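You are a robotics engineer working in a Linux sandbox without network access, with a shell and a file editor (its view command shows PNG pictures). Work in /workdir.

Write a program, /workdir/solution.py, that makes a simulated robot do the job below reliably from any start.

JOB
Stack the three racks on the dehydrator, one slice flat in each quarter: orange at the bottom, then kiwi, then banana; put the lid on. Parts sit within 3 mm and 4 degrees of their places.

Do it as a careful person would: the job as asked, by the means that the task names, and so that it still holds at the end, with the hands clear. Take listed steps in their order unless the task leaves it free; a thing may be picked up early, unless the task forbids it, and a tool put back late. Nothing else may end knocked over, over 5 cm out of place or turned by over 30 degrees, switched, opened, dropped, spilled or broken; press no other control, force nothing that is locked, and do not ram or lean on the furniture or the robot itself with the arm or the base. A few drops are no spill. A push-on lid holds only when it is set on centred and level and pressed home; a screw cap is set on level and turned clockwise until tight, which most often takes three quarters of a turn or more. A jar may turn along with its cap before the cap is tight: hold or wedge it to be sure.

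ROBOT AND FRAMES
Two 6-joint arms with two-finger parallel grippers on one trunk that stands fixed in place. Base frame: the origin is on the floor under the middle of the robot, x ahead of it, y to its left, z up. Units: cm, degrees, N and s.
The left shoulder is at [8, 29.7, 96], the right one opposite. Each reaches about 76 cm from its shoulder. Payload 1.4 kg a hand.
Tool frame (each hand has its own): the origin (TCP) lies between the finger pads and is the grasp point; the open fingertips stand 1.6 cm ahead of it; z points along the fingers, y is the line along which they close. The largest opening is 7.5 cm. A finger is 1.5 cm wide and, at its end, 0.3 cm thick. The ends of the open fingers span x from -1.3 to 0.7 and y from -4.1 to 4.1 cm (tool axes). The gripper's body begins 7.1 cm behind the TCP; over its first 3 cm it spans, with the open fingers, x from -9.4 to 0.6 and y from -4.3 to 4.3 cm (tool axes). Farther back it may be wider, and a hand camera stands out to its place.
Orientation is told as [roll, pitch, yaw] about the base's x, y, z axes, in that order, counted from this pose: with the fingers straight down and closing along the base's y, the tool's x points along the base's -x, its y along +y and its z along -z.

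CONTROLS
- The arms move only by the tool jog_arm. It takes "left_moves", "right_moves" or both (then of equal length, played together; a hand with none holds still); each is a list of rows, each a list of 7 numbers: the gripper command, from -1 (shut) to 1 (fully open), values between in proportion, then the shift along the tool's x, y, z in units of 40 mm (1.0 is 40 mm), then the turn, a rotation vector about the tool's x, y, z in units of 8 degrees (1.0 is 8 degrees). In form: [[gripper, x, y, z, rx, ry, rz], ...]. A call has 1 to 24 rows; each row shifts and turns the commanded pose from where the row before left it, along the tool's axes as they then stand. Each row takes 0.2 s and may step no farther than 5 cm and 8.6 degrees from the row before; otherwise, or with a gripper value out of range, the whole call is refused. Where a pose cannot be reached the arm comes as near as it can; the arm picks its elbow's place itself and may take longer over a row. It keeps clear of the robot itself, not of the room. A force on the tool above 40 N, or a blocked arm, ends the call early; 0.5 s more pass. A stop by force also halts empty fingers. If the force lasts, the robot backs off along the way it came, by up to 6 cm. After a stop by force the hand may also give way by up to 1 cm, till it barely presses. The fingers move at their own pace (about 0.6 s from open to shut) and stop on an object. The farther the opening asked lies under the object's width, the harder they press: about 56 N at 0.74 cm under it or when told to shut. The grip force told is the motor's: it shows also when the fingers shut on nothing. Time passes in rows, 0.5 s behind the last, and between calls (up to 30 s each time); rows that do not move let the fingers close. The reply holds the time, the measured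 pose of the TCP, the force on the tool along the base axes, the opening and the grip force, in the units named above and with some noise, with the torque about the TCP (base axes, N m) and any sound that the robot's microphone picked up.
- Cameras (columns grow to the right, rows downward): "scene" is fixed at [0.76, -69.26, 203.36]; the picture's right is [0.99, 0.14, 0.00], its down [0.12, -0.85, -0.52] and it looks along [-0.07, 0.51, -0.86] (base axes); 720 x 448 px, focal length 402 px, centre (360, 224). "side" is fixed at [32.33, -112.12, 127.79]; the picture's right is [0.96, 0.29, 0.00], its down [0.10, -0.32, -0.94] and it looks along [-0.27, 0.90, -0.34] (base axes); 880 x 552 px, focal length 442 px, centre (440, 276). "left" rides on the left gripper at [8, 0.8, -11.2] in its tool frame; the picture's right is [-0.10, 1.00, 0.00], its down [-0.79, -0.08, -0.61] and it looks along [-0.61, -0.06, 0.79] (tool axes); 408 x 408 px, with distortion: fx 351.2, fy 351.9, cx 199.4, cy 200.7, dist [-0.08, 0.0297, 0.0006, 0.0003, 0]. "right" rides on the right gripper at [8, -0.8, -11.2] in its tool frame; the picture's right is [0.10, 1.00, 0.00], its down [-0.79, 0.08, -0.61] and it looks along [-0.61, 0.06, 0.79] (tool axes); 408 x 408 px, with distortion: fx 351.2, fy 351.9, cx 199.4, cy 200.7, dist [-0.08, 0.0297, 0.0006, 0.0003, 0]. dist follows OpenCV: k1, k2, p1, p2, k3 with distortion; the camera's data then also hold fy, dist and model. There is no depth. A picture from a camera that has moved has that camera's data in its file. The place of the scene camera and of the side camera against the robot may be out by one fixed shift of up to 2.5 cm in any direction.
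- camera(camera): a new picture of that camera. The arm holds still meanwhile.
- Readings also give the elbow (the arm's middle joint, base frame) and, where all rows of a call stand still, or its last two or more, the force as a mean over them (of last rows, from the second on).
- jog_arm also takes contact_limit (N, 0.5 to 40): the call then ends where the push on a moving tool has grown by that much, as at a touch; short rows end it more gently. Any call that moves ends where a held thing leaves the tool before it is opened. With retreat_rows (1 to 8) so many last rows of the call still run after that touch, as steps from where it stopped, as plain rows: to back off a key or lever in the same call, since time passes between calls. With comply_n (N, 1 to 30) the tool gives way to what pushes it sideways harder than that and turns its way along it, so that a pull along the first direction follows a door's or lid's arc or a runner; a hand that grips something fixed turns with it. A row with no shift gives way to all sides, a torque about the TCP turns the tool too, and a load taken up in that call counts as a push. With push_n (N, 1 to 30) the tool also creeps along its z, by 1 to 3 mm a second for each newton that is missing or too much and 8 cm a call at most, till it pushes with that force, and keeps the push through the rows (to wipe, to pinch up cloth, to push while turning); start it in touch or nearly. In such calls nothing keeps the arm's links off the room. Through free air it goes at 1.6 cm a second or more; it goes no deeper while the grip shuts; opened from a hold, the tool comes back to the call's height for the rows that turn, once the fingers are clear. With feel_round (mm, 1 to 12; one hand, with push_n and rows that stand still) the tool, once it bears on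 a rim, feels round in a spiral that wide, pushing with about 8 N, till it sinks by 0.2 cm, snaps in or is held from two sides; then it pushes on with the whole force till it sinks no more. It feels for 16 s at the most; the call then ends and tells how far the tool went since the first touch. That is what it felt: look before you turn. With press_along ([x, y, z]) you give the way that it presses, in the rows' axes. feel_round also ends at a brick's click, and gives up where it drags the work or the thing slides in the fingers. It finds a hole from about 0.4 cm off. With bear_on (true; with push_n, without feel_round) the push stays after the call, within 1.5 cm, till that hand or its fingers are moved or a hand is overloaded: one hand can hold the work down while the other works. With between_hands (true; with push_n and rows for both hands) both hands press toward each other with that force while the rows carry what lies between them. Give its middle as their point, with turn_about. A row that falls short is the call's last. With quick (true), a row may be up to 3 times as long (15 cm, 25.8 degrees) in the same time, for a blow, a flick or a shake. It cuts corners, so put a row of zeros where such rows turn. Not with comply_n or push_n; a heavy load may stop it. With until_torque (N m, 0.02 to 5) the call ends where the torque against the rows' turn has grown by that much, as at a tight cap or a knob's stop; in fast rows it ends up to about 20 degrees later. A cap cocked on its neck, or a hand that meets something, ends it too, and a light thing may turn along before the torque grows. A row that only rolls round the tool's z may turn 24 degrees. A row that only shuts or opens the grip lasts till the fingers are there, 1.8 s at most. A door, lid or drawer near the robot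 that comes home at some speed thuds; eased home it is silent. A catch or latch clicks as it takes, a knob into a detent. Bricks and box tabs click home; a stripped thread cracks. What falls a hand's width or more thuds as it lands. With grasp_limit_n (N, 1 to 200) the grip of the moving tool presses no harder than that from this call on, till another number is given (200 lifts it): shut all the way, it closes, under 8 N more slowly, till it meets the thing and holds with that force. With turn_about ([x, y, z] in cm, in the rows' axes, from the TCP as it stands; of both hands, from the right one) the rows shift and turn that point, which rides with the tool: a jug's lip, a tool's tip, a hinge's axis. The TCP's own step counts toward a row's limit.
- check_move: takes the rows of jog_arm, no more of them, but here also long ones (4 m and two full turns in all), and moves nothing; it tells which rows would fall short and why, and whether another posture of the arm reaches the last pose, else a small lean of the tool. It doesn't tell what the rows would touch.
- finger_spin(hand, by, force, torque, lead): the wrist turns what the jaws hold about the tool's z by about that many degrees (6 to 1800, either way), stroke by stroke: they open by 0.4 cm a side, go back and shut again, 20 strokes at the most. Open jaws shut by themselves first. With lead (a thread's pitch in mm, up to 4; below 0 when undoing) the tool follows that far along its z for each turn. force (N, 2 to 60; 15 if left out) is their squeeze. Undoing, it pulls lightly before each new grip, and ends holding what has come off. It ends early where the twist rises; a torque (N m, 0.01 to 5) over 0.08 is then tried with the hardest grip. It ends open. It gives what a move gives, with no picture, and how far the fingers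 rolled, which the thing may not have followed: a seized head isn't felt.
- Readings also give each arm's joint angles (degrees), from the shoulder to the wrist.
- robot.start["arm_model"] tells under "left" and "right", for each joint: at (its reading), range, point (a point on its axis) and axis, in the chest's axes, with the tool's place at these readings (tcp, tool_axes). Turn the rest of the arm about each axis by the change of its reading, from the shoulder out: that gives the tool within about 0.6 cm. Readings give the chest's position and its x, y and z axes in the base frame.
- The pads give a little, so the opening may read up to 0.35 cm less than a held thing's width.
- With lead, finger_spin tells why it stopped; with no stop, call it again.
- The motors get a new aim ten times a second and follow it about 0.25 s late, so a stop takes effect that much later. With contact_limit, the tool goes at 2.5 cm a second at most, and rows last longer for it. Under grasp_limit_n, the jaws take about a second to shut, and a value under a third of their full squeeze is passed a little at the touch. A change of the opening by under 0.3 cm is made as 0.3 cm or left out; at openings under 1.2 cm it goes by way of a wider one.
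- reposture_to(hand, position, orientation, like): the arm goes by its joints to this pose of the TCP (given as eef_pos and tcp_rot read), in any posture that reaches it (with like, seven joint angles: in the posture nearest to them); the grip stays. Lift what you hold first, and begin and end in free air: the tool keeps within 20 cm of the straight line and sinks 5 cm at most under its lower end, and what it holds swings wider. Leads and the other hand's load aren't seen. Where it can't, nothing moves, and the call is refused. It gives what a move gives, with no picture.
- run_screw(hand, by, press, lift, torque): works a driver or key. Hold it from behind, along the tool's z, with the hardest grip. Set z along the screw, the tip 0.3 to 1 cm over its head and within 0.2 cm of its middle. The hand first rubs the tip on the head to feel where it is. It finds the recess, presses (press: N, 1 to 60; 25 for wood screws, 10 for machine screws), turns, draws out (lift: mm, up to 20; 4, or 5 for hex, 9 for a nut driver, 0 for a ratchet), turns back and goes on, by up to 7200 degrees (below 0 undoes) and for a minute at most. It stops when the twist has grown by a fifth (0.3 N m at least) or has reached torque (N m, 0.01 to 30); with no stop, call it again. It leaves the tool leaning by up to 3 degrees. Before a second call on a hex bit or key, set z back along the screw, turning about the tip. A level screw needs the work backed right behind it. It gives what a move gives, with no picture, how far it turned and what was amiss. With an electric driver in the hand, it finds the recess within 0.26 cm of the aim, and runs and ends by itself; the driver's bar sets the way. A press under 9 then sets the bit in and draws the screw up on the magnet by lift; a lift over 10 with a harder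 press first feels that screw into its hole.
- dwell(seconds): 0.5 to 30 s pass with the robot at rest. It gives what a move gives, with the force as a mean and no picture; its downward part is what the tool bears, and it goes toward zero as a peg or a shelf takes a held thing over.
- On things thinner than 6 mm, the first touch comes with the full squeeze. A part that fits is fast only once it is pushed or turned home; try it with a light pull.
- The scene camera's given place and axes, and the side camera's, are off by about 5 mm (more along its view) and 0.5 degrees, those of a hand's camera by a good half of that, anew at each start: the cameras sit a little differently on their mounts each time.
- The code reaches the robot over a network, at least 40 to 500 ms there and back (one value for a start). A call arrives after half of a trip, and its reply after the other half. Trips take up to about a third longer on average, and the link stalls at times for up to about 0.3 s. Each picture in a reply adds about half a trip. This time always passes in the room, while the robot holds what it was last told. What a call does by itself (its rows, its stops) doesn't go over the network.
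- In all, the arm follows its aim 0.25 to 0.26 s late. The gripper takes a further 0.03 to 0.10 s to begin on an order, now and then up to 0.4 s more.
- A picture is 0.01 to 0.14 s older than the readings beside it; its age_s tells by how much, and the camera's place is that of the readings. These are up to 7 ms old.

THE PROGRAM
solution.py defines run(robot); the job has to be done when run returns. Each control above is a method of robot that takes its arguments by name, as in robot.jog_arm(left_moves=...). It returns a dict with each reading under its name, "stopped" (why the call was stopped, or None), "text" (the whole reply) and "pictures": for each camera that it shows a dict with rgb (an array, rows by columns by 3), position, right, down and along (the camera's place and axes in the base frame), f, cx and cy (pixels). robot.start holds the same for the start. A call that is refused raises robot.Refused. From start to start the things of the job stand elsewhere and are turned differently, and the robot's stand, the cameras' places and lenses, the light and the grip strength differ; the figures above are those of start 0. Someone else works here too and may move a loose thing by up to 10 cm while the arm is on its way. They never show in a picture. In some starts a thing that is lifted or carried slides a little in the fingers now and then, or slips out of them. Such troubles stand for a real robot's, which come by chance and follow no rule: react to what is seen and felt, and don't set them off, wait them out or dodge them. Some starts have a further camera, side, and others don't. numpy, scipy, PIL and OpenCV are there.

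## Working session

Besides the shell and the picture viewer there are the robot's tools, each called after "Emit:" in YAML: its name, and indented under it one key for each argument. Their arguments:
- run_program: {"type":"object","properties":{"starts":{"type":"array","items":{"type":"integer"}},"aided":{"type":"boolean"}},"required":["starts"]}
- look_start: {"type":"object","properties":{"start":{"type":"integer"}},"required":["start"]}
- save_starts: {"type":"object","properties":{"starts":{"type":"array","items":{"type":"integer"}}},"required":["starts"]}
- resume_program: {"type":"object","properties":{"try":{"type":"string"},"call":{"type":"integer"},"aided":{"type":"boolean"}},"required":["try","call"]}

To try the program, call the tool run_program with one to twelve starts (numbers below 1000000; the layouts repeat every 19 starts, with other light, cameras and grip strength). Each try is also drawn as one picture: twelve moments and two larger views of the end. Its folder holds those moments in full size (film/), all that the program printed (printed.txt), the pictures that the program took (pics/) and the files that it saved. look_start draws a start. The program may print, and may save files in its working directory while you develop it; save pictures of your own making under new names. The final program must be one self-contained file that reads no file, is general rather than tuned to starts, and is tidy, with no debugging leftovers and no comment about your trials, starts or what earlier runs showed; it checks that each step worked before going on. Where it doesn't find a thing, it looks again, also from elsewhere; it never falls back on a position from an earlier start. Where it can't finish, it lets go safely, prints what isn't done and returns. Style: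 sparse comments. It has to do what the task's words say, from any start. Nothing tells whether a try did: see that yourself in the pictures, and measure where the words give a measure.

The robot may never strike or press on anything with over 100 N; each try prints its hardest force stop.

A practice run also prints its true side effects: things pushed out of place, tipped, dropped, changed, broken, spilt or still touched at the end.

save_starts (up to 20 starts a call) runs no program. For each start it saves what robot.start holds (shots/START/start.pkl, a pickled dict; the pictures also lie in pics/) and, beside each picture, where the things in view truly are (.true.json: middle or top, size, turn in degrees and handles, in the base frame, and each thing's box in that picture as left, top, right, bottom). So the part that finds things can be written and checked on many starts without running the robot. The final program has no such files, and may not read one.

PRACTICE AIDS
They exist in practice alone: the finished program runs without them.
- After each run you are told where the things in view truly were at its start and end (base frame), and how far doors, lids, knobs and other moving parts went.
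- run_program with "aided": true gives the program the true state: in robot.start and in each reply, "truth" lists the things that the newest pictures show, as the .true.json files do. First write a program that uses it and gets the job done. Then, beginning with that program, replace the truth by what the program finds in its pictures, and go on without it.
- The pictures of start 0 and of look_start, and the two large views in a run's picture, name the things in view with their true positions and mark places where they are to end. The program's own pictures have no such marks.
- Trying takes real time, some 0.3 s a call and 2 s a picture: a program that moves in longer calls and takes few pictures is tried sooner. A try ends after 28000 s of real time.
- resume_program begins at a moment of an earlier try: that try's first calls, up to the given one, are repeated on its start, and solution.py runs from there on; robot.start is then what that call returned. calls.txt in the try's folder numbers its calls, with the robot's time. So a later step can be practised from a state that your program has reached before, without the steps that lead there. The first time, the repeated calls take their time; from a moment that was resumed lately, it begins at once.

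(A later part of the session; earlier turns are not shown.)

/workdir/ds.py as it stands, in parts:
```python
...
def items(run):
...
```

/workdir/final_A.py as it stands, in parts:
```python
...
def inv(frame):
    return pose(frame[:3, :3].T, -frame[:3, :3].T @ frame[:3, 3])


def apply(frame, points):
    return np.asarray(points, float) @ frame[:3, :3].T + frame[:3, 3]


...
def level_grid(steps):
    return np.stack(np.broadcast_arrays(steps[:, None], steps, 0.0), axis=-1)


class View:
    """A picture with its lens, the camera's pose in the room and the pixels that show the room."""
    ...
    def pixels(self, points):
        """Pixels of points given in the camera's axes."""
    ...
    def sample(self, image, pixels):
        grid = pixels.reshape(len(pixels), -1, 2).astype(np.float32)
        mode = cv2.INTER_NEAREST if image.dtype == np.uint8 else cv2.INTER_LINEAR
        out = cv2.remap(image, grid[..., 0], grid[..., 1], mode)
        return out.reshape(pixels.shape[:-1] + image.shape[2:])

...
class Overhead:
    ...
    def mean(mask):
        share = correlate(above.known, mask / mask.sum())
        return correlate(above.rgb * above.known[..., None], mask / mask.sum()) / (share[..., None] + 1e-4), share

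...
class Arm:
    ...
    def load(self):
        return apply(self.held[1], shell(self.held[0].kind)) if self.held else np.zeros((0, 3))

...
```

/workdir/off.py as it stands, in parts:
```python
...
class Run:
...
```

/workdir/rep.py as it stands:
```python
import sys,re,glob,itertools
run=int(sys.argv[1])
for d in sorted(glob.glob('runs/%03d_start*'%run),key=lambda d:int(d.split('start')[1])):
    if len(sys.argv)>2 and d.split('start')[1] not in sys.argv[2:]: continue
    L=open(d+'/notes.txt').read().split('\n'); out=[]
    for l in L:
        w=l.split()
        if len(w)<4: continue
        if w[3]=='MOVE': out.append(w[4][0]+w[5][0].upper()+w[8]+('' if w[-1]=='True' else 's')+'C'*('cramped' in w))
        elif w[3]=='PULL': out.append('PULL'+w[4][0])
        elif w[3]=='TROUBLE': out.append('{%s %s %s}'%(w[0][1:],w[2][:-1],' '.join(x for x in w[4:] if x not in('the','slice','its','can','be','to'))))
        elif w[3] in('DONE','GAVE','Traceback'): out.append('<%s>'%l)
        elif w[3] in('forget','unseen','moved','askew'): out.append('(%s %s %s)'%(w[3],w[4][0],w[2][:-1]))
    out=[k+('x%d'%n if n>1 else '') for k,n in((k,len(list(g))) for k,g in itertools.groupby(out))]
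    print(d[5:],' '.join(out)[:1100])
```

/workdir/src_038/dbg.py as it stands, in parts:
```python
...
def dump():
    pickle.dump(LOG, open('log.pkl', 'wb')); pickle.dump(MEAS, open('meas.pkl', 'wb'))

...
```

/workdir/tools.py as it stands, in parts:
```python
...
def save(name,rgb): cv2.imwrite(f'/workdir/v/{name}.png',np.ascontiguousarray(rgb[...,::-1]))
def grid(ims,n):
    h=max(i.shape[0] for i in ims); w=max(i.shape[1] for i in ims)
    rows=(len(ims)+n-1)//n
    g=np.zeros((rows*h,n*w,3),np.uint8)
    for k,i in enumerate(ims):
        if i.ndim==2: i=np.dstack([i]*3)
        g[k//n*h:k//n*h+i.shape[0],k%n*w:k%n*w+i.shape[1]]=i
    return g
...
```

Emit:
run_program:
  starts: [201,212,213,214,215,216,217,218,219,220,223,239]
  aided: true

```text
start 201: the program ran to its end; ended at 952 s after 502 calls; force stops 0; side effects: none; picture: runs/041_start201/film.png
truly, at the start (base frame, cm): dehydrator base middle [35.7, 37.0, 78.2], turned -103.0 degrees; drying rack middle [35.5, 61.0, 76.0], turned -93.0 degrees; orange slice middle [39.1, 20.3, 75.0], turned 83.0 degrees; orange slice middle [38.2, 13.0, 75.0], turned 133.0 degrees; orange slice middle [37.3, 5.6, 75.0], turned -177.0 degrees; orange slice middle [36.4, -1.7, 75.0], turned -127.0 degrees; drying rack middle [59.7, 62.8, 76.0], turned -81.0 degrees; kiwi slice middle [32.1, 21.1, 75.0], turned 83.0 degrees; kiwi slice middle [31.2, 13.8, 75.0], turned 133.0 degrees; kiwi slice middle [30.3, 6.4, 75.0], turned -177.0 degrees; kiwi slice middle [29.4, -0.9, 75.0], turned -127.0 degrees; drying rack middle [39.5, 82.0, 76.0], turned -4.0 degrees; banana slice middle [24.5, 20.7, 75.1], turned -177.0 degrees; banana slice middle [25.3, 14.5, 75.1], turned 133.0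 degrees; banana slice middle [24.4, 7.2, 75.1], turned -177.0 degrees; banana slice middle [23.5, -0.2, 75.1], turned -127.0 degrees
truly, at the end (base frame, cm): dehydrator base middle [35.7, 37.0, 78.2], turned -103.0 degrees; drying rack middle [35.7, 37.0, 83.8], turned -103.0 degrees; orange slice middle [40.9, 40.4, 82.7], turned -165.0 degrees; orange slice middle [38.9, 31.8, 82.7], turned 165.0 degrees; orange slice middle [32.5, 42.3, 82.7], turned -45.0 degrees; drying rack middle [35.8, 37.1, 90.4], turned -103.0 degrees; kiwi slice middle [32.4, 42.1, 86.0], turned 155.0 degrees; kiwi slice middle [30.5, 33.7, 86.0], turned -170.0 degrees; kiwi slice middle [41.0, 40.4, 86.0], turned -100.0 degrees; kiwi slice middle [39.1, 31.8, 86.0], turned -120.0 degrees; drying rack middle [35.8, 37.1, 87.1], turned -13.0 degrees; banana slice middle [32.4, 42.2, 89.4], turned -134.0 degrees; banana slice middle [39.0, 31.8, 89.4], turned -165.0 degrees; banana slice middle [40.9, 40.3, 89.4], turned -100.0 degrees; banana slice middle [30.5, 33.7, 89.4], turned -50.0 degrees; dehydrator lid middle [35.7, 37.0, 93.6], turned -103.0 degrees

start 212: the program ran to its end; ended at 1263 s after 770 calls; force stops 0; side effects: none; picture: runs/041_start212/film.png
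truly, at the start (base frame, cm): dehydrator base middle [55.7, 9.7, 78.2], turned 179.0 degrees; drying rack middle [48.6, 34.1, 76.0], turned -99.0 degrees; orange slice middle [56.1, -8.2, 75.0], turned 90.0 degrees; orange slice middle [56.1, -15.6, 75.0], turned 140.0 degrees; orange slice middle [56.1, -23.0, 75.0], turned -170.0 degrees; orange slice middle [56.1, -30.4, 75.0], turned -120.0 degrees; drying rack middle [72.0, 34.9, 76.0], turned 167.0 degrees; kiwi slice middle [49.1, -8.2, 75.0], turned 90.0 degrees; kiwi slice middle [49.1, -15.6, 75.0], turned 140.0 degrees; kiwi slice middle [49.1, -23.0, 75.0], turned -170.0 degrees; kiwi slice middle [49.1, -30.4, 75.0], turned -120.0 degrees; drying rack middle [53.5, 60.7, 76.0], turned 144.0 degrees; banana slice middle [43.1, -8.2, 75.1], turned 90.0 degrees; banana slice middle [43.1, -15.6, 75.1], turned 140.0 degrees; banana slice middle [43.1, -23.0, 75.1], turned -170.0 degrees; banana slice middle [41.0, -31.9, 75.1], turned 151.0 degrees
truly, at the end (base frame, cm): dehydrator base middle [55.7, 9.7, 78.2], turned 179.0 degrees; drying rack middle [55.7, 9.7, 87.1], turned 179.0 degrees; orange slice middle [60.0, 5.1, 82.7], turned 10.0 degrees; orange slice middle [51.2, 5.5, 82.7], turned 109.0 degrees; orange slice middle [60.1, 14.0, 82.7], turned -84.0 degrees; orange slice middle [51.4, 14.2, 82.7], turned -6.0 degrees; drying rack middle [55.7, 9.7, 90.4], turned 179.0 degrees; kiwi slice middle [51.3, 14.3, 86.0], turned 149.0 degrees; kiwi slice middle [60.0, 5.3, 86.0], turned 160.0 degrees; kiwi slice middle [51.1, 5.3, 86.0], turned -137.0 degrees; kiwi slice middle [60.2, 14.0, 86.0], turned -47.0 degrees; drying rack middle [55.7, 9.7, 83.8], turned 89.0 degrees; banana slice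 middle [51.4, 14.1, 89.4], turned 130.0 degrees; banana slice middle [51.2, 5.4, 89.4], turned 169.0 degrees; banana slice middle [60.2, 13.9, 89.4], turned -106.0 degrees; banana slice middle [59.9, 5.3, 89.4], turned -132.0 degrees

start 213: the program ran to its end; ended at 1052 s after 495 calls; force stops 0; side effects: none; picture: runs/041_start213/film.png
truly, at the start (base frame, cm): dehydrator base middle [49.3, 18.4, 78.2], turned -115.0 degrees; drying rack middle [57.2, 41.3, 76.0], turned -120.0 degrees; orange slice middle [43.7, 2.5, 75.0], turned 58.0 degrees; orange slice middle [39.8, -3.8, 75.0], turned 108.0 degrees; orange slice middle [35.9, -10.1, 75.0], turned 158.0 degrees; orange slice middle [32.0, -16.4, 75.0], turned -152.0 degrees; drying rack middle [77.0, 28.9, 76.0], turned 140.0 degrees; kiwi slice middle [37.7, 6.2, 75.0], turned 58.0 degrees; kiwi slice middle [33.8, -0.1, 75.0], turned 108.0 degrees; kiwi slice middle [29.9, -6.4, 75.0], turned 158.0 degrees; kiwi slice middle [26.1, -12.7, 75.0], turned -152.0 degrees; drying rack middle [75.2, 57.7, 76.0], turned -53.0 degrees; banana slice middle [30.7, 9.6, 75.1], turned -147.0 degrees; banana slice middle [28.7, 3.1, 75.1], turned 108.0 degrees; banana slice middle [24.8, -3.2, 75.1], turned 158.0 degrees; banana slice middle [21.0, -9.5, 75.1], turned -152.0 degrees
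truly, at the end (base frame, cm): dehydrator base middle [49.3, 18.4, 78.2], turned -115.0 degrees; drying rack middle [49.3, 18.3, 83.8], turned -115.0 degrees; orange slice middle [51.4, 12.4, 82.7], turned 78.0 degrees; orange slice middle [55.0, 20.3, 82.7], turned -131.0 degrees; orange slice middle [47.2, 24.1, 82.7], turned -72.0 degrees; drying rack middle [49.3, 18.3, 90.4], turned 155.0 degrees; kiwi slice middle [43.6, 16.2, 86.0], turned 143.0 degrees; kiwi slice middle [55.1, 20.4, 86.0], turned 174.0 degrees; kiwi slice middle [47.3, 24.2, 86.0], turned -152.0 degrees; kiwi slice middle [51.4, 12.5, 86.0], turned -142.0 degrees; drying rack middle [49.3, 18.3, 87.1], turned -115.0 degrees; banana slice middle [51.4, 12.5, 89.4], turned -136.0 degrees; banana slice middle [55.1, 20.4, 89.4], turned 149.0 degrees; banana slice middle [47.3, 24.0, 89.4], turned -151.0 degrees; banana slice middle [43.4, 16.3, 89.4], turned -101.0 degrees; dehydrator lid middle [49.3, 18.4, 93.6], turned 155.0 degrees

start 214: the program ran to its end; ended at 926 s after 496 calls; force stops 0; side effects: none; picture: runs/041_start214/film.png
truly, at the start (base frame, cm): dehydrator base middle [44.5, 38.1, 78.2], turned -112.0 degrees; drying rack middle [46.7, 61.3, 76.0], turned -99.0 degrees; orange slice middle [45.8, 20.5, 75.0], turned 79.0 degrees; orange slice middle [44.4, 13.2, 75.0], turned 129.0 degrees; orange slice middle [43.0, 5.9, 75.0], turned 179.0 degrees; orange slice middle [50.8, -6.5, 74.5], turned 113.0 degrees; drying rack middle [70.3, 64.1, 76.0], turned 12.0 degrees; kiwi slice middle [38.9, 21.8, 75.0], turned 79.0 degrees; kiwi slice middle [37.5, 14.5, 75.0], turned 129.0 degrees; kiwi slice middle [36.1, 7.2, 75.0], turned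 179.0 degrees; kiwi slice middle [34.7, 0.0, 75.0], turned -131.0 degrees; drying rack middle [48.7, 84.9, 76.0], turned -169.0 degrees; banana slice middle [33.0, 22.9, 75.1], turned 79.0 degrees; banana slice middle [31.6, 15.6, 75.1], turned 129.0 degrees; banana slice middle [30.2, 8.4, 75.1], turned 179.0 degrees; banana slice middle [28.8, 1.1, 75.1], turned -131.0 degrees
truly, at the end (base frame, cm): dehydrator base middle [44.5, 38.1, 78.2], turned -112.0 degrees; drying rack middle [44.5, 38.2, 83.8], turned -112.0 degrees; orange slice middle [42.1, 43.8, 82.7], turned 177.0 degrees; orange slice middle [38.7, 35.8, 82.7], turned -118.0 degrees; orange slice middle [50.2, 40.5, 82.7], turned 179.0 degrees; drying rack middle [44.5, 38.1, 87.1], turned -22.0 degrees; kiwi slice middle [50.2, 40.5, 86.0], turned 62.0 degrees; kiwi slice middle [38.8, 35.7, 86.0], turned -178.0 degrees; kiwi slice middle [46.9, 32.4, 86.0], turned 151.0 degrees; kiwi slice middle [42.2, 43.9, 86.0], turned -69.0 degrees; drying rack middle [44.5, 38.1, 90.4], turned 157.0 degrees; banana slice middle [46.7, 32.4, 89.4], turned 96.0 degrees; banana slice middle [38.8, 35.8, 89.4], turned 171.0 degrees; banana slice middle [42.2, 43.9, 89.4], turned -108.0 degrees; banana slice middle [50.2, 40.5, 89.4], turned -68.0 degrees; dehydrator lid middle [44.5, 38.1, 93.6], turned -113.0 degrees

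start 215: the program ran to its end; ended at 1034 s after 603 calls; force stops 0; side effects: none; picture: runs/041_start215/film.png
truly, at the start (base frame, cm): dehydrator base middle [53.6, 19.1, 78.2], turned -82.0 degrees; drying rack middle [47.8, 40.6, 76.0], turned -86.0 degrees; orange slice middle [57.2, 1.4, 75.0], turned 92.0 degrees; orange slice middle [57.5, -6.0, 75.0], turned 142.0 degrees; orange slice middle [57.7, -13.3, 75.0], turned -168.0 degrees; orange slice middle [58.0, -20.7, 75.0], turned -118.0 degrees; drying rack middle [72.1, 43.9, 76.0], turned 17.0 degrees; kiwi slice middle [50.2, 1.2, 75.0], turned 92.0 degrees; kiwi slice middle [50.5, -6.2, 75.0], turned 142.0 degrees; kiwi slice middle [50.7, -13.6, 75.0], turned -168.0 degrees; kiwi slice middle [51.0, -21.0, 75.0], turned -118.0 degrees; drying rack middle [46.9, 62.8, 76.0], turned -101.0 degrees; banana slice middle [44.2, 1.0, 75.1], turned 92.0 degrees; banana slice middle [44.5, -6.4, 75.1], turned 142.0 degrees; banana slice middle [44.7, -13.8, 75.1], turned -168.0 degrees; banana slice middle [45.0, -21.2, 75.1], turned -118.0 degrees
truly, at the end (base frame, cm): dehydrator base middle [53.6, 19.1, 78.2], turned -82.0 degrees; drying rack middle [53.7, 19.1, 87.1], turned -172.0 degrees; orange slice middle [58.6, 15.5, 82.7], turned 78.0 degrees; orange slice middle [57.4, 23.9, 82.7], turned -135.0 degrees; orange slice middle [49.9, 14.1, 82.7], turned -163.0 degrees; orange slice middle [48.6, 22.9, 82.7], turned -72.0 degrees; drying rack middle [53.6, 19.1, 90.4], turned 8.0 degrees; kiwi slice middle [48.6, 22.9, 86.0], turned 150.0 degrees; kiwi slice middle [49.9, 14.2, 86.0], turned 170.0 degrees; kiwi slice middle [58.6, 15.4, 86.0], turned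 -144.0 degrees; kiwi slice middle [57.4, 24.1, 86.0], turned -79.0 degrees; drying rack middle [53.7, 19.1, 83.8], turned -172.0 degrees; banana slice middle [48.7, 22.9, 89.4], turned 130.0 degrees; banana slice middle [49.8, 14.2, 89.4], turned 160.0 degrees; banana slice middle [57.4, 24.1, 89.4], turned -119.0 degrees; banana slice middle [58.6, 15.4, 89.4], turned -115.0 degrees

start 216: the program ran to its end; ended at 1138 s after 668 calls; force stops 0; side effects: none; picture: runs/041_start216/film.png
truly, at the start (base frame, cm): dehydrator base middle [55.0, 19.4, 78.2], turned -98.0 degrees; drying rack middle [53.1, 42.4, 76.0], turned -23.0 degrees; orange slice middle [56.0, 3.1, 75.0], turned 79.0 degrees; orange slice middle [54.5, -4.1, 75.0], turned 129.0 degrees; orange slice middle [53.1, -11.4, 75.0], turned 179.0 degrees; orange slice middle [60.8, -21.7, 74.5], turned -1.0 degrees; drying rack middle [76.8, 43.2, 76.0], turned -98.0 degrees; kiwi slice middle [49.1, 4.5, 75.0], turned 79.0 degrees; kiwi slice middle [47.7, -2.8, 75.0], turned 129.0 degrees; kiwi slice middle [46.2, -10.0, 75.0], turned 179.0 degrees; kiwi slice middle [44.8, -17.3, 75.0], turned -131.0 degrees; drying rack middle [59.4, 64.4, 76.0], turned -97.0 degrees; banana slice middle [43.0, 7.5, 75.1], turned 60.0 degrees; banana slice middle [41.6, 0.6, 75.1], turned -97.0 degrees; banana slice middle [40.4, -8.9, 75.1], turned 179.0 degrees; banana slice middle [38.9, -16.1, 75.1], turned -131.0 degrees
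truly, at the end (base frame, cm): dehydrator base middle [55.0, 19.4, 78.2], turned -98.0 degrees; drying rack middle [55.1, 19.4, 83.8], turned -98.0 degrees; orange slice middle [58.8, 14.4, 82.7], turned -19.0 degrees; orange slice middle [51.4, 24.3, 82.7], turned -179.0 degrees; orange slice middle [59.9, 23.0, 82.7], turned -93.0 degrees; orange slice middle [50.0, 15.6, 82.7], turned 34.0 degrees; drying rack middle [55.1, 19.4, 90.4], turned -98.0 degrees; kiwi slice middle [50.1, 15.7, 86.0], turned 71.0 degrees; kiwi slice middle [51.3, 24.3, 86.0], turned 171.0 degrees; kiwi slice middle [59.9, 23.1, 86.0], turned -139.0 degrees; kiwi slice middle [58.8, 14.5, 86.0], turned -110.0 degrees; drying rack middle [55.0, 19.4, 87.1], turned -98.0 degrees; banana slice middle [58.7, 14.4, 89.4], turned 2.0 degrees; banana slice middle [51.3, 24.3, 89.4], turned -65.0 degrees; banana slice middle [50.0, 15.6, 89.4], turned -149.0 degrees; banana slice middle [60.0, 23.2, 89.4], turned -84.0 degrees
gave up the lid lies elsewhere

start 217: the program ran to its end; ended at 845 s after 431 calls; force stops 0; side effects: none; picture: runs/041_start217/film.png
truly, at the start (base frame, cm): dehydrator base middle [40.3, 38.2, 78.2], turned -96.0 degrees; drying rack middle [42.1, 60.9, 76.0], turned -106.0 degrees; orange slice middle [47.8, 19.5, 75.0], turned 83.0 degrees; orange slice middle [46.9, 12.2, 75.0], turned 133.0 degrees; orange slice middle [46.0, 4.9, 75.0], turned -177.0 degrees; orange slice middle [45.1, -2.5, 75.0], turned -127.0 degrees; drying rack middle [64.8, 57.6, 76.0], turned -105.0 degrees; kiwi slice middle [40.8, 20.4, 75.0], turned 83.0 degrees; kiwi slice middle [39.9, 13.1, 75.0], turned 133.0 degrees; kiwi slice middle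 [39.0, 5.7, 75.0], turned -177.0 degrees; kiwi slice middle [38.1, -1.6, 75.0], turned -127.0 degrees; drying rack middle [52.8, 88.7, 76.0], turned 146.0 degrees; banana slice middle [34.9, 21.1, 75.1], turned 83.0 degrees; banana slice middle [34.0, 13.8, 75.1], turned 133.0 degrees; banana slice middle [31.2, 8.8, 75.1], turned -100.0 degrees; banana slice middle [32.2, -0.9, 75.1], turned -127.0 degrees
truly, at the end (base frame, cm): dehydrator base middle [40.3, 38.2, 78.2], turned -96.0 degrees; drying rack middle [40.4, 38.3, 83.8], turned -97.0 degrees; orange slice middle [35.5, 34.4, 82.7], turned -177.0 degrees; orange slice middle [44.1, 33.5, 82.7], turned 102.0 degrees; orange slice middle [36.6, 43.1, 82.7], turned -123.0 degrees; orange slice middle [45.1, 42.0, 82.7], turned -48.0 degrees; drying rack middle [40.4, 38.3, 87.1], turned -97.0 degrees; kiwi slice middle [36.6, 43.1, 86.0], turned 76.0 degrees; kiwi slice middle [44.2, 33.4, 86.0], turned 117.0 degrees; kiwi slice middle [35.5, 34.5, 86.0], turned -99.0 degrees; kiwi slice middle [45.3, 42.0, 86.0], turned -44.0 degrees; drying rack middle [40.3, 38.2, 90.4], turned 83.0 degrees; banana slice middle [44.1, 33.4, 89.4], turned 106.0 degrees; banana slice middle [36.5, 43.1, 89.4], turned -174.0 degrees; banana slice middle [45.2, 42.0, 89.4], turned -81.0 degrees; banana slice middle [35.5, 34.5, 89.4], turned -74.0 degrees

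start 218: the program ran to its end; ended at 849 s after 444 calls; force stops 0; side effects: none; picture: runs/041_start218/film.png
truly, at the start (base frame, cm): dehydrator base middle [40.5, 39.7, 78.2], turned -90.0 degrees; drying rack middle [43.2, 60.3, 76.0], turned -98.0 degrees; orange slice middle [46.3, 20.5, 75.0], turned 79.0 degrees; orange slice middle [44.9, 13.2, 75.0], turned 129.0 degrees; orange slice middle [43.6, 5.9, 75.0], turned 179.0 degrees; orange slice middle [42.2, -1.4, 75.0], turned -131.0 degrees; drying rack middle [64.8, 63.0, 76.0], turned -98.0 degrees; kiwi slice middle [39.4, 21.8, 75.0], turned 79.0 degrees; kiwi slice middle [38.1, 14.5, 75.0], turned 129.0 degrees; kiwi slice middle [36.7, 7.2, 75.0], turned 179.0 degrees; kiwi slice middle [35.3, -0.1, 75.0], turned -131.0 degrees; drying rack middle [45.1, 81.2, 76.0], turned -99.0 degrees; banana slice middle [33.5, 22.9, 75.1], turned 79.0 degrees; banana slice middle [32.2, 15.6, 75.1], turned 129.0 degrees; banana slice middle [30.8, 8.3, 75.1], turned 179.0 degrees; banana slice middle [29.4, 1.0, 75.1], turned -131.0 degrees
truly, at the end (base frame, cm): dehydrator base middle [40.5, 39.7, 78.2], turned -90.0 degrees; drying rack middle [40.5, 39.8, 83.8], turned -90.0 degrees; orange slice middle [44.9, 35.5, 82.7], turned -6.0 degrees; orange slice middle [36.1, 44.2, 82.7], turned 103.0 degrees; orange slice middle [36.1, 35.5, 82.7], turned -96.0 degrees; orange slice middle [44.8, 44.2, 82.7], turned -27.0 degrees; drying rack middle [40.5, 39.8, 90.4], turned -90.0 degrees; kiwi slice middle [44.8, 44.2, 86.0], turned 89.0 degrees; kiwi slice middle [36.1, 35.5, 86.0], turned -166.0 degrees; kiwi slice middle [36.2, 44.2, 86.0], turned -122.0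 degrees; kiwi slice middle [44.9, 35.4, 86.0], turned -125.0 degrees; drying rack middle [40.4, 39.9, 87.1], turned -90.0 degrees; banana slice middle [44.9, 35.4, 89.4], turned 99.0 degrees; banana slice middle [36.1, 35.3, 89.4], turned 169.0 degrees; banana slice middle [36.2, 44.2, 89.4], turned -126.0 degrees; banana slice middle [44.9, 44.2, 89.4], turned -60.0 degrees

start 219: the program ran to its end; ended at 1289 s after 634 calls; force stops 0; side effects: none; picture: runs/041_start219/film.png
truly, at the start (base frame, cm): dehydrator base middle [55.4, 7.8, 78.2], turned -81.0 degrees; drying rack middle [49.2, 34.2, 76.0], turned -96.0 degrees; orange slice middle [55.2, -9.3, 75.0], turned 87.0 degrees; orange slice middle [54.8, -16.6, 75.0], turned 137.0 degrees; orange slice middle [54.4, -24.0, 75.0], turned -173.0 degrees; orange slice middle [54.0, -31.4, 75.0], turned -123.0 degrees; drying rack middle [72.2, 32.1, 76.0], turned -88.0 degrees; kiwi slice middle [48.3, -8.9, 75.0], turned 87.0 degrees; kiwi slice middle [47.8, -16.2, 75.0], turned 137.0 degrees; kiwi slice middle [47.4, -23.6, 75.0], turned -173.0 degrees; kiwi slice middle [47.0, -31.0, 75.0], turned -123.0 degrees; drying rack middle [52.2, 58.2, 76.0], turned -134.0 degrees; banana slice middle [42.3, -8.5, 75.1], turned 87.0 degrees; banana slice middle [39.6, -17.8, 75.1], turned 58.0 degrees; banana slice middle [41.4, -23.3, 75.1], turned -173.0 degrees; banana slice middle [40.5, -28.5, 75.1], turned -97.0 degrees
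truly, at the end (base frame, cm): dehydrator base middle [55.4, 7.8, 78.2], turned -81.0 degrees; drying rack middle [55.5, 7.7, 87.1], turned -171.0 degrees; orange slice middle [60.4, 4.2, 82.7], turned 39.0 degrees; orange slice middle [50.5, 11.4, 82.7], turned 161.0 degrees; orange slice middle [51.8, 2.7, 82.7], turned 156.0 degrees; orange slice middle [59.2, 12.8, 82.7], turned -105.0 degrees; drying rack middle [55.5, 7.8, 90.4], turned -81.0 degrees; kiwi slice middle [59.3, 12.7, 86.0], turned 163.0 degrees; kiwi slice middle [60.5, 4.3, 86.0], turned 162.0 degrees; kiwi slice middle [51.7, 2.8, 86.0], turned 175.0 degrees; kiwi slice middle [50.5, 11.4, 86.0], turned -105.0 degrees; drying rack middle [55.4, 7.7, 83.8], turned -171.0 degrees; banana slice middle [50.4, 11.5, 89.4], turned 106.0 degrees; banana slice middle [59.2, 12.8, 89.4], turned 87.0 degrees; banana slice middle [60.5, 4.1, 89.4], turned -160.0 degrees; banana slice middle [51.8, 2.8, 89.4], turned -88.0 degrees

start 220: the program ran to its end; ended at 827 s after 469 calls; force stops 0; side effects: none; picture: runs/041_start220/film.png
truly, at the start (base frame, cm): dehydrator base middle [35.7, 37.0, 78.2], turned -103.0 degrees; drying rack middle [35.6, 61.0, 76.0], turned -93.0 degrees; orange slice middle [39.1, 20.3, 75.0], turned 83.0 degrees; orange slice middle [38.2, 12.9, 75.0], turned 133.0 degrees; orange slice middle [37.3, 5.6, 75.0], turned -177.0 degrees; orange slice middle [36.4, -1.8, 75.0], turned -127.0 degrees; drying rack middle [59.7, 62.8, 76.0], turned -81.0 degrees; kiwi slice middle [32.1, 21.1, 75.0], turned 83.0 degrees; kiwi slice middle [31.2, 13.8, 75.0], turned 133.0 degrees; kiwi slice middle [30.3, 6.4, 75.0], turned -177.0 degrees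; kiwi slice middle [29.4, -0.9, 75.0], turned -127.0 degrees; drying rack middle [39.6, 82.0, 76.0], turned -4.0 degrees; banana slice middle [24.5, 20.7, 75.1], turned -177.0 degrees; banana slice middle [25.3, 14.5, 75.1], turned 133.0 degrees; banana slice middle [24.4, 7.2, 75.1], turned -177.0 degrees; banana slice middle [23.5, -0.2, 75.1], turned -127.0 degrees
truly, at the end (base frame, cm): dehydrator base middle [35.7, 37.0, 78.2], turned -103.0 degrees; drying rack middle [35.7, 37.0, 83.8], turned -103.0 degrees; orange slice middle [32.4, 42.2, 82.7], turned -159.0 degrees; orange slice middle [39.0, 31.9, 82.7], turned 165.0 degrees; orange slice middle [40.9, 40.3, 82.7], turned -35.0 degrees; drying rack middle [35.8, 37.1, 90.4], turned -103.0 degrees; kiwi slice middle [30.6, 33.7, 86.0], turned 150.0 degrees; kiwi slice middle [41.0, 40.3, 86.0], turned -145.0 degrees; kiwi slice middle [32.5, 42.3, 86.0], turned -115.0 degrees; kiwi slice middle [39.1, 31.8, 86.0], turned -115.0 degrees; drying rack middle [35.8, 37.1, 87.1], turned -13.0 degrees; banana slice middle [32.5, 42.3, 89.4], turned -120.0 degrees; banana slice middle [30.5, 33.6, 89.4], turned -155.0 degrees; banana slice middle [40.9, 40.4, 89.4], turned -100.0 degrees; banana slice middle [39.1, 31.8, 89.4], turned -55.0 degrees; dehydrator lid middle [35.7, 37.0, 93.6], turned -103.0 degrees

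start 223: the program ran to its end; ended at 1362 s after 699 calls; force stops 0; side effects: none; picture: runs/041_start223/film.png
truly, at the start (base frame, cm): dehydrator base middle [55.0, 11.9, 78.2], turned 1.0 degrees; drying rack middle [50.8, 35.0, 76.0], turned -98.0 degrees; orange slice middle [55.0, -5.7, 75.0], turned 81.0 degrees; orange slice middle [53.9, -13.0, 75.0], turned 131.0 degrees; orange slice middle [52.7, -20.3, 75.0], turned -179.0 degrees; orange slice middle [51.6, -27.6, 75.0], turned -129.0 degrees; drying rack middle [74.9, 34.9, 76.0], turned 81.0 degrees; kiwi slice middle [48.1, -4.6, 75.0], turned 81.0 degrees; kiwi slice middle [46.9, -11.9, 75.0], turned 131.0 degrees; kiwi slice middle [45.8, -19.2, 75.0], turned -179.0 degrees; kiwi slice middle [44.7, -26.6, 75.0], turned -129.0 degrees; drying rack middle [56.1, 54.7, 76.0], turned -99.0 degrees; banana slice middle [42.1, -3.7, 75.1], turned 81.0 degrees; banana slice middle [41.0, -11.0, 75.1], turned 131.0 degrees; banana slice middle [39.9, -18.3, 75.1], turned -179.0 degrees; banana slice middle [38.8, -25.7, 75.1], turned -129.0 degrees
truly, at the end (base frame, cm): dehydrator base middle [55.0, 11.9, 78.2], turned 1.0 degrees; drying rack middle [55.1, 11.8, 87.1], turned -90.0 degrees; orange slice middle [59.3, 16.2, 82.7], turned 143.0 degrees; orange slice middle [59.4, 7.5, 82.7], turned 126.0 degrees; orange slice middle [50.7, 7.5, 82.7], turned 161.0 degrees; orange slice middle [50.7, 16.1, 82.7], turned -62.0 degrees; drying rack middle [55.0, 11.9, 90.4], turned 90.0 degrees; kiwi slice middle [50.7, 16.1, 86.0], turned 147.0 degrees; kiwi slice middle [59.4, 16.3, 86.0], turned -169.0 degrees; kiwi slice middle [59.4, 7.6, 86.0], turned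 -142.0 degrees; kiwi slice middle [50.7, 7.5, 86.0], turned -158.0 degrees; drying rack middle [55.1, 11.8, 83.8], turned -179.0 degrees; banana slice middle [50.6, 16.3, 89.4], turned 117.0 degrees; banana slice middle [50.6, 7.6, 89.4], turned 146.0 degrees; banana slice middle [59.5, 16.4, 89.4], turned -115.0 degrees; banana slice middle [59.5, 7.5, 89.4], turned -103.0 degrees

start 239: the program ran to its end; ended at 872 s after 486 calls; force stops 0; side effects: none; picture: runs/041_start239/film.png
truly, at the start (base frame, cm): dehydrator base middle [35.7, 37.0, 78.2], turned -103.0 degrees; drying rack middle [35.5, 61.0, 76.0], turned -93.0 degrees; orange slice middle [39.1, 20.3, 75.0], turned 83.0 degrees; orange slice middle [38.2, 13.0, 75.0], turned 133.0 degrees; orange slice middle [37.3, 5.6, 75.0], turned -177.0 degrees; orange slice middle [36.4, -1.7, 75.0], turned -127.0 degrees; drying rack middle [59.7, 62.8, 76.0], turned -81.0 degrees; kiwi slice middle [32.1, 21.1, 75.0], turned 83.0 degrees; kiwi slice middle [31.2, 13.8, 75.0], turned 133.0 degrees; kiwi slice middle [30.3, 6.4, 75.0], turned -177.0 degrees; kiwi slice middle [29.4, -0.9, 75.0], turned -127.0 degrees; drying rack middle [39.5, 82.0, 76.0], turned -4.0 degrees; banana slice middle [24.5, 20.7, 75.1], turned -177.0 degrees; banana slice middle [25.3, 14.5, 75.1], turned 133.0 degrees; banana slice middle [24.4, 7.2, 75.1], turned -177.0 degrees; banana slice middle [23.5, -0.2, 75.1], turned -127.0 degrees
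truly, at the end (base frame, cm): dehydrator base middle [35.7, 37.0, 78.2], turned -103.0 degrees; drying rack middle [35.7, 37.0, 83.8], turned -103.0 degrees; orange slice middle [32.4, 42.3, 82.7], turned 180.0 degrees; orange slice middle [39.1, 31.7, 82.7], turned 166.0 degrees; orange slice middle [40.9, 40.3, 82.7], turned -35.0 degrees; drying rack middle [35.8, 37.0, 90.4], turned -103.0 degrees; kiwi slice middle [30.6, 33.7, 86.0], turned 155.0 degrees; kiwi slice middle [32.4, 42.2, 86.0], turned -170.0 degrees; kiwi slice middle [40.9, 40.4, 86.0], turned -95.0 degrees; kiwi slice middle [39.1, 31.9, 86.0], turned -120.0 degrees; drying rack middle [35.7, 37.1, 87.1], turned -13.0 degrees; banana slice middle [32.5, 42.3, 89.4], turned -129.0 degrees; banana slice middle [39.1, 31.8, 89.4], turned -165.0 degrees; banana slice middle [40.9, 40.2, 89.4], turned -105.0 degrees; banana slice middle [30.4, 33.7, 89.4], turned -50.0 degrees; dehydrator lid middle [35.7, 37.1, 93.6], turned -103.0 degrees
```

```bash
cd /workdir; python3 rep.py 041 | cut -c1-700; grep -n "lid" runs/041_start216/notes.txt | tail -32 | cut -c1-200
```

```text
041_start201 rL12 oL28x2 oL12 oL0 rL32 kL24 kL0 kL28 kL16 rL36 bL12 bL8 bL4 bR40s bL12 lL24 <[501 949 p107] DONE>
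041_start212 rL28 oR36 oR44s oL36 oR16s oL36 oR16s oL36x3 rL28 kL24 kL36 kR28 kR12s kL28 rL40 {505 p101 rack did not go down} rL40 bL20 bL28 bL36 bR28sC bL36x2 lR52s lL36 (moved l p147) {741 p147 lid lies elsewhere} lL36 <[768 1257 p154] DONE>
041_start213 rL20 oL28x3 oL0 PULLr rL28 kL28 kL24 kL4 kL28 PULLr rL28 bL12 bL24 bL20 bL0 lR12s lL20 <[494 1046 p111] DONE>
041_start214 rL16 oL32 oL0 oL12 oL32x2 PULLr rL24 kL4 kL28 kL24x2 PULLr rL28 bL12x3 bL16 lL28 <[495 922 p113] DONE>
041_start215 rL20 oL36 oL32 oR32s oL28 oR32s oL28 oL32 rL20 kL28 kL20 kL36 kR20s kL28 PULLr rL28 bL12 bL20 bL28 bL40 PULLl lR56s lL28 <[602 1030 p127] DONE>
041_start216 rL16 oL32x2 oL36 oR24s {186 p46 place for orange has changed} oR32s oL28 oL32 rL36 kL28x2 kL32 kL20 PULLr rL28 bL16x2 bL28 bL36 lR52s lL28 {586 p117 left arm was stopped on way} lL28 (moved l p120) {598 p120 lid lies elsewhere} lL28 (moved l p122) {602 p122 lid lies elsewhere} lL28 (moved l p124) {606 p124 lid lies elsewhere} lL28 {626 p128 lid did not go down} lL28 (moved l p133) {652 p133 lid lies elsewhere} lL20 (moved l p135) {657 p135 lid lies elsewhere} lL20 (moved l p137) {661 p137 lid lies elsewhere} lL28 (moved l p139) {666 p139 lid lies elsewhere} <[666 1128 p139] GAVE UP the lid lies elsewhere>
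041_start217 rL12 oL28 oL0 oL28x2 rL36 kL24 kL0 kL28 kL4 PULLr rL28 bL12x2 bL16 bL12 lL32 <[430 842 p103] DONE>
041_start218 rL12 oL0x2 oL28x2 rL40 kL4 kL28 kL24 kL28 PULLr rL28 bL12x4 lL36 <[443 846 p105] DONE>
041_start219 rL28 oR28 oR32 oR44s oL36 oR40s oL28 rL28 kL36 kR32 kR40 kR28s kL28 rL40 bL20 bR32 bL40 bL32 {499 p101 banana slipped out} bL32 (unseen b p107) bL36 lR52s lL36 <[632 1281 p128] DONE>
041_start220 rL12 oL28 oL0 oL12 oL28 rL32 kL24 kL0 kL24 kL28 rL36 bL8 bL12 bL8 bR36s bL12 lL24 <[468 825 p105] DONE>
041_start223 rL24 oL36 oR36 oR36s oL36 oR16s oL28 (forget b p53) rL24 (moved r p58) {265 p58 rack lies elsewhere} rL24 kL32 kL16 kL36 kR32 kL36 PULLr rL28 bL24 bL20 bL32 bL36 bL24 lR52s lL32 <[698 1356 p137] DONE>
041_start239 rL12 oL28x2 oL0 oL28 oL32 rL32 kL24 kL16 kL0 kL28 rL32 bL16 bL8 bL4 bR40s bL16 bL20 lL24 <[485 869 p113] DONE>
19:[57 99 p24] found lid 1.00 85 [70.81 -6.04 75.19] 0.19
240:[550 886 p111] MOVE lid right 6.24 lean 52 [70.74 -6.03 75.4 ] to [47.97 -1.96 75.87]  False
241:[554 903 p112] seen lid [ 0.2 -0.6 -0.3 -0.  -0.  -0.1] None
249:[577 939 p116] MOVE lid left 7.24 lean 28 [48.   -1.91 76.12] to [54.5  19.46 93.32]  True
250:[579 945 p117] seen lid [ 0.1 -0.3 -0.   0.1 -0.2 -0. ] None
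255:[591 961 p117] lost lid [48.62  0.74 99.89]
258:[596 968 p119] MOVE lid left 7.13 lean 28 [46.97 -1.91 75.58] to [54.55 19.41 93.28]  True
259:[598 974 p120] moved lid [ 1.3 -0.7  4.6 -0.  -0.1 30. ]
260:[598 974 p120] TROUBLE the lid lies elsewhere
263:[600 978 p121] MOVE lid left 6.54 lean 28 [47.   -1.89 75.61] to [54.56 19.39 93.31]  True
264:[602 986 p122] moved lid [ 1.6 -0.9  4.4 -0.1 -0.1 30. ]
265:[602 986 p122] TROUBLE the lid lies elsewhere
268:[604 991 p123] MOVE lid left 5.57 lean 28 [47.11 -1.76 75.57] to [54.63 19.36 93.27]  True
269:[606 998 p124] moved lid [ -0.8  -1.3   3.8  -0.   -0.1 -29.8]
270:[606 998 p124] TROUBLE the lid lies elsewhere
273:[608 1002 p125] MOVE lid left 5.15 lean 28 [47.17 -1.81 75.57] to [54.64 19.37 93.27]  True
274:[610 1008 p126] seen lid [-1.  -0.7  3.1 -0.  -0.  -0.2] None
281:[626 1035 p128] TROUBLE the lid did not go down
288:[649 1086 p132] MOVE lid left 5.02 lean 28 [47.42 -2.3  75.6 ] to [54.69 19.37 93.3 ]  True
289:[652 1094 p133] moved lid [ 3.2  1.4  3.2 -0.  -0.2 30.3]
290:[652 1094 p133] TROUBLE the lid lies elsewhere
293:[655 1100 p134] MOVE lid left 3.97 lean 20 [47.44 -1.94 75.55] to [54.73 19.37 93.25]  True
294:[657 1106 p135] moved lid [-1.4 -0.3  3.  -0.  -0.1 29.9]
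295:[657 1106 p135] TROUBLE the lid lies elsewhere
298:[659 1110 p136] MOVE lid left 3.39 lean 20 [47.42 -2.04 75.53] to [54.74 19.36 93.23]  True
299:[661 1116 p137] moved lid [ 0.3 -0.8  3.   0.  -0.1 30.1]
300:[661 1116 p137] TROUBLE the lid lies elsewhere
303:[663 1120 p138] MOVE lid left 3.10 lean 28 [47.42 -1.95 75.53] to [54.71 19.4  93.23]  True
304:[666 1128 p139] moved lid [-0.6  1.5  3.3 -0.1  0.3 29.9]
305:[666 1128 p139] TROUBLE the lid lies elsewhere
306:[666 1128 p139] GAVE UP the lid lies elsewhere
```

```bash
cd /workdir && sed -n 246,290p runs/041_start216/notes.txt | cut -c1-170 | grep -v " ck$"; python3 - <<'E'
import cv2,numpy as np
ims=[]
for p in (116,117,118,119,120,121,126,127,128):
    im=cv2.imread('runs/041_start216/p%d.png'%p)[:340].copy(); cv2.putText(im,str(p),(5,20),0,.6,(0,0,255),2); ims.append(im)
cv2.imwrite('v/g.png',np.vstack([np.hstack(ims[k:k+3]) for k in (0,3,6)]))
E
```

```text
[569 922 p114] load 0.93 71 [-0.2 -0.2  0.1 -0.2  0.2 -0. ] None 26.20
[577 939 p116] FINAL [-0.24 -0.93] [-1.29 -1.29] [0.21 0.61] [ 0.14 -0.39]
[577 939 p116] MOVE lid left 7.24 lean 28 [48.   -1.91 76.12] to [54.5  19.46 93.32]  True
[579 945 p117] seen lid [ 0.1 -0.3 -0.   0.1 -0.2 -0. ] None
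[582 950 p117] at grasp [ 0.1  0.9  0.8  0.3 -0.1  0.4] lag [ 0.1  0.6  0.6  0.2 -0.1  0.2] F [-1.0, 1.2, 0.5]
[586 957 p117] STOP stopped in row 13 (left hand): the held thing left the tool; the commanded pose is now the measured one
[586 957 p117] SOUND heard: thud
[586 957 p117] TROUBLE the left arm was stopped on its way
[591 961 p117] lost lid [48.62  0.74 99.89]
[596 968 p119] FINAL [-0.28 -0.93] [-1.27 -1.27] [0.16 0.57] [ 0.17 -0.38]
[596 968 p119] MOVE lid left 7.13 lean 28 [46.97 -1.91 75.58] to [54.55 19.41 93.28]  True
[598 974 p120] moved lid [ 1.3 -0.7  4.6 -0.  -0.1 30. ]
[598 974 p120] TROUBLE the lid lies elsewhere
[600 978 p121] FINAL [-0.33 -0.99] [-1.31 -1.31] [0.11 0.58] [ 0.12 -0.4 ]
[600 978 p121] MOVE lid left 6.54 lean 28 [47.   -1.89 75.61] to [54.56 19.39 93.31]  True
[602 986 p122] moved lid [ 1.6 -0.9  4.4 -0.1 -0.1 30. ]
[602 986 p122] TROUBLE the lid lies elsewhere
[604 991 p123] FINAL [-0.29 -1.13] [-1.35 -1.44] [0.17 0.45] [ 0.11 -0.53]
[604 991 p123] MOVE lid left 5.57 lean 28 [47.11 -1.76 75.57] to [54.63 19.36 93.27]  True
[606 998 p124] moved lid [ -0.8  -1.3   3.8  -0.   -0.1 -29.8]
[606 998 p124] TROUBLE the lid lies elsewhere
[608 1002 p125] FINAL [-0.28 -1.19] [-1.39 -1.55] [0.12 0.35] [ 0.07 -0.61]
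[608 1002 p125] MOVE lid left 5.15 lean 28 [47.17 -1.81 75.57] to [54.64 19.37 93.27]  True
[610 1008 p126] seen lid [-1.  -0.7  3.1 -0.  -0.  -0.2] None
[614 1014 p126] at grasp [ 1.  -0.1 -0.5  0.   0.2 -0. ] lag [-0.   0.7  1.2 -0.2  0.  -0.4] F [-0.8, 0.3, 0.7]
[620 1028 p127] load 0.94 65 [ 0.2  1.   4.  -0.1 -0.2 -0.5] None 27.60
[624 1034 p127] lower [-2.4 -0.3 -6.3  0.  -0.6  0.1] 0.67 F [-1.2, -0.2, 1.8]
[625 1035 p127] lower [-2.6 -1.  -6.5  0.1 -1.1  0. ] 0.70 F [-1.3, 0.2, -2.3]
[626 1035 p128] load 0.94 65 [ 0.2  0.3 -0.1  1.  -0.5 -0.1] None 27.70
[626 1035 p128] sits [-0.06  0.1   0.69] [0.7  0.68 0.68 0.7 ] T[55.1, 19.4, 90.4] 82 t0 T[55.0, 19.4, 78.2] 82 t0
[626 1035 p128] TROUBLE the lid did not go down
[630 1047 p129] load 0.97 67 [ 0.   0.1  0.   0.1 -0.1 -0.1] None 27.60
[635 1053 p129] lower [-1.4  0.1 -3.6 -0.1 -0.1 -0.1] 0.38 F [-1.7, 1.3, 1.7]
[636 1055 p129] lower [-4.9  0.1 -1.6  0.  -1.2  0.1] 0.38 F [-0.7, 0.9, 2.6]
[637 1055 p130] load 0.96 67 [ 0.2  0.4 -0.   1.3 -0.7 -0.1] None 26.70
[649 1086 p132] FINAL [-0.35 -1.29] [-1.4  -1.63] [0.08 0.39] [ 0.05 -0.69]
[649 1086 p132] MOVE lid left 5.02 lean 28 [47.42 -2.3  75.6 ] to [54.69 19.37 93.3 ]  True
[652 1094 p133] moved lid [ 3.2  1.4  3.2 -0.  -0.2 30.3]
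[652 1094 p133] TROUBLE the lid lies elsewhere
```

View /workdir/v/g.png

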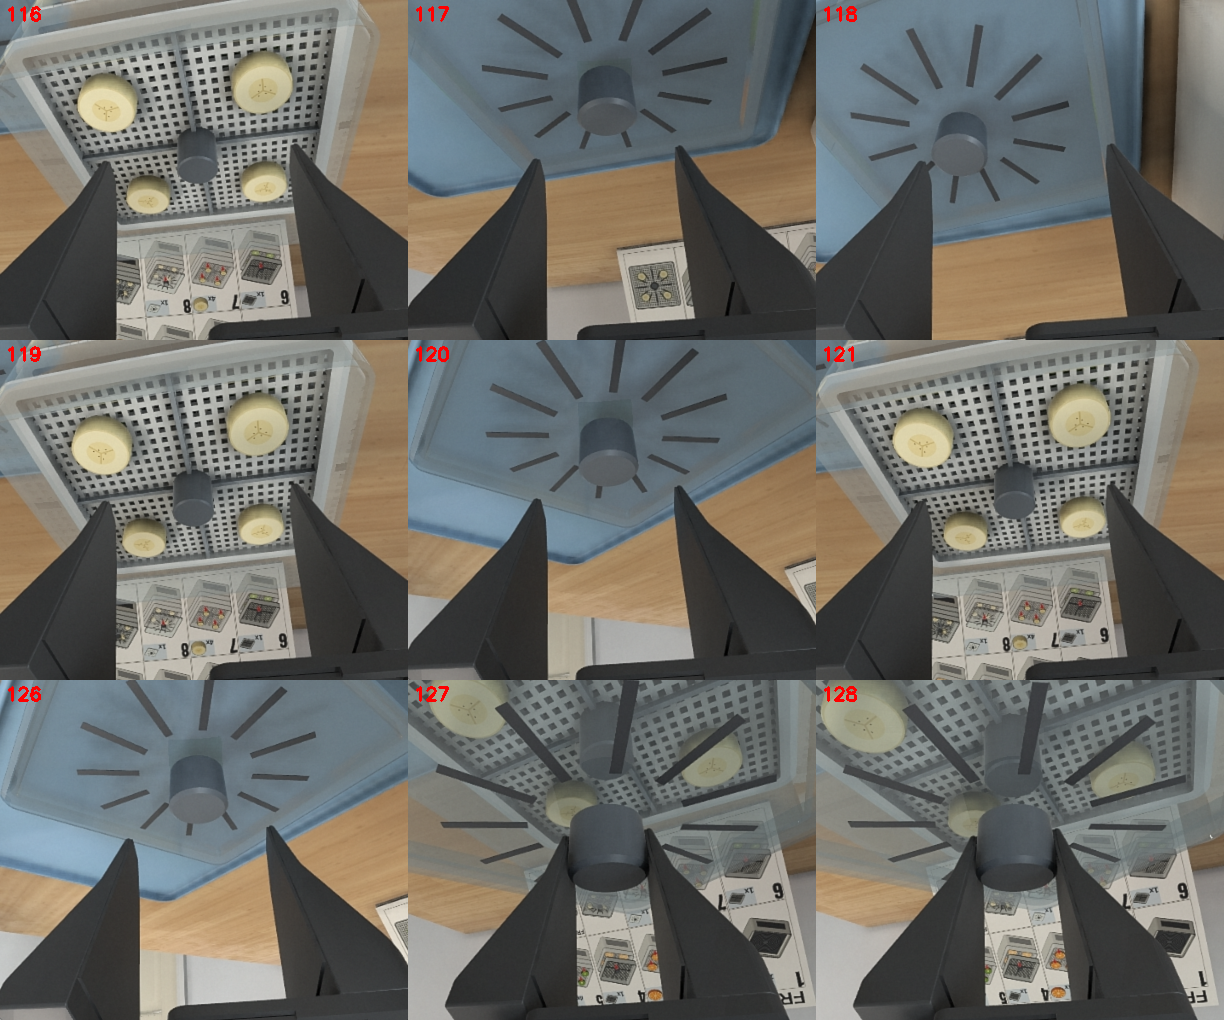

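```bash
cd /workdir && cat off.py | head -50; grep -n "def outline" -B3 -A14 src/parts.py
```

```text
from tools import *
def note(*a): pass
G=lib('kin','see','models','parts','find','arm','room','table','plan','job'); G['note']=note; globals().update(G)
KINDS={k.name:k for k in (Rack,Lid,*FRUITS)}
class Run:
    def __init__(s,run):
        s.log=log(run); s.meas=pickle.load(open(rundir(run)+'/meas.pkl','rb'))
        s.calls=[i for i,l in enumerate(s.log) if l[0]=='camera']
    def pic(s,i): n,k,r=s.log[s.calls[i]]; return r['pictures'][k['camera']]
    def truth(s,i):
        r=s.log[s.calls[i]][2]
        return r.get('truth') or s.log[s.calls[i]-1][2].get('truth',[])
    def last(s,i): return [l for l in s.log[:s.calls[i]] if l[0]!='camera'][-1][2]
    def view(s,m):
        v=View(s.pic(m['pic']),m['frame'],m['cast']); v.free=np.unpackbits(m['free'])[:408*408].reshape(408,408); v.arm=v.read=None; return v
    def of(s,pic,kind): return [m for m in s.meas if m['pic']==pic and m['kind']==kind and abs(m['sig']-(s.pic(pic)['rgb'][:9,:9]/m['cast']).mean(2).sum())<.5]
def tframe(t,kind): return pose(turn(t['yaw']),[*t['centre'][:2],(sum(t['foot_top_z'])-t['size'][2])/2+kind.origin])
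def true_in_room(R,pic,name):
    """true frames of slices in the room frame of this picture, by way of the rack fit"""
    m=[m for m in R.of(pic,'rack') if m['fit']]
    if not m: return None,[]
    m=m[-1]; F=m['fit'][0]; T=R.truth(pic); racks=[t for t in T if 'rack' in t['name'] and t['centre'][2]>80]
    if not racks: return None,[]
    r=tframe(max(racks,key=lambda t:t['centre'][2]),Rack); d=heading(F[:3,0])-heading(r[:3,0]); r=r@pose(turn(d-wrap(d,90)))
    return R.view(m),[F@inv(r)@tframe(t,KINDS[name]) for t in T if name in t['name'] and t['centre'][2]>r[2,3]]
199-        if fit.share < 0.7 or fit.count < 30:
200-            return None
201-
202:        def outline(degrees):
203-            bands = np.array([square_marks(half, 0, 1, span=8, count=33)[:, :3] for half in (8.5, 10.2)])
204-            spots = view.pixels(apply(fit.local @ pose(turn(degrees)), bands))
205-            inside, outside = tone(view.sample(view.rgb, spots) / 255)
206-            steps = (outside - inside)[view.sample(view.free, spots).all(axis=0)]
207-            return np.linalg.norm(steps.sum(axis=0)) / (len(steps) + 10)
208-
209-        fit.lead = [outline(d) for d in (0, 30, -30)]
210-        return fit.turned(max((0, 30, -30), key=lambda degrees: outline(degrees) * (1 if degrees else 1.5)))
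211-
212-
213-class Tray:
214-    """Its origin lies on the table under its middle."""
215-
216-    name, origin, floor, top = "tray", 0.0, 0.5, 1.3
```

```bash
cd /workdir && cat > ld0.py <<'E'
from off import *
import glob,os
D=[]
for d in sorted(glob.glob('runs/0[234][0-9]_start*')):
    r,s=int(d[5:8]),d.split('start')[1]
    if r not in (28,29,33,34,37,38,41) or not os.path.exists(d+'/meas.pkl'): continue
    R=Run((r,int(s))); ms=[m for m in R.meas if m['kind']=='lid' and m['fit']]
    for m in ms:
        for p in range(m['pic'],-1,-1):
            if abs(m['sig']-(R.pic(p)['rgb'][:9,:9]/m['cast']).mean(2).sum())<.05: break
        else: continue
        pic=R.pic(p); D.append(dict(run=(r,int(s)),p=p,pic={k:v for k,v in pic.items() if k!='rgb'},free=m['free'],cast=m['cast'],cam=m['frame'],F=m['fit'][0],guess=m['guess'],lead=m['fit'][3]))
pickle.dump(D,open('lids.pkl','wb')); print(len(D))
E
time python3 ld0.py; cat > ld.py <<'E'
from off import *
D=pickle.load(open('lids.pkl','rb'))
def vw(d):
    rgb=cv2.imread('runs/%03d_start%d/p%d.png'%(*d['run'],d['p']))[...,::-1]
    v=View({**d['pic'],'rgb':rgb},d['cam'],d['cast']); v.free=np.unpackbits(d['free'])[:408*408].reshape(408,408); v.arm=v.read=None; return v,inv(d['cam'])@d['F']
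def rect(d,n=240,gain=2.0):
    v,L=vw(d); px=v.pixels(apply(L,level_grid(np.linspace(-12,12,n)))); im=v.sample(v.rgb,px); fr=v.sample(v.free,px)>0
    m=np.median(im[fr],axis=0); im=np.clip((im-m)*gain*120/m.mean()+120,0,255)*fr[...,None]; im=im.astype(np.uint8)
    cv2.putText(im,'%d/%d/%d'%(*d['run'],d['p']),(3,12),0,.4,(255,0,0),1); return im
E
python3 - <<'E'
from ld import *
a=[d for d in D if d['run']==(41,216)]; print([d['p'] for d in a])
sel=[d for d in a if d['p'] in (112,115,117,118,120,127)][:6]+[D[k] for k in (3,120,333,420,555,600)]
save('g',grid([rect(d,300) for d in sel],4))
E
```

```text
991
[19, 20, 24, 2, 3, 9, 112, 113, 114, 115, 117, 118, 120, 122, 124, 126, 127, 128, 129, 130, 131, 133, 135, 137, 139]
real	0m16.450s
user	0m14.915s
sys	0m1.126s
```

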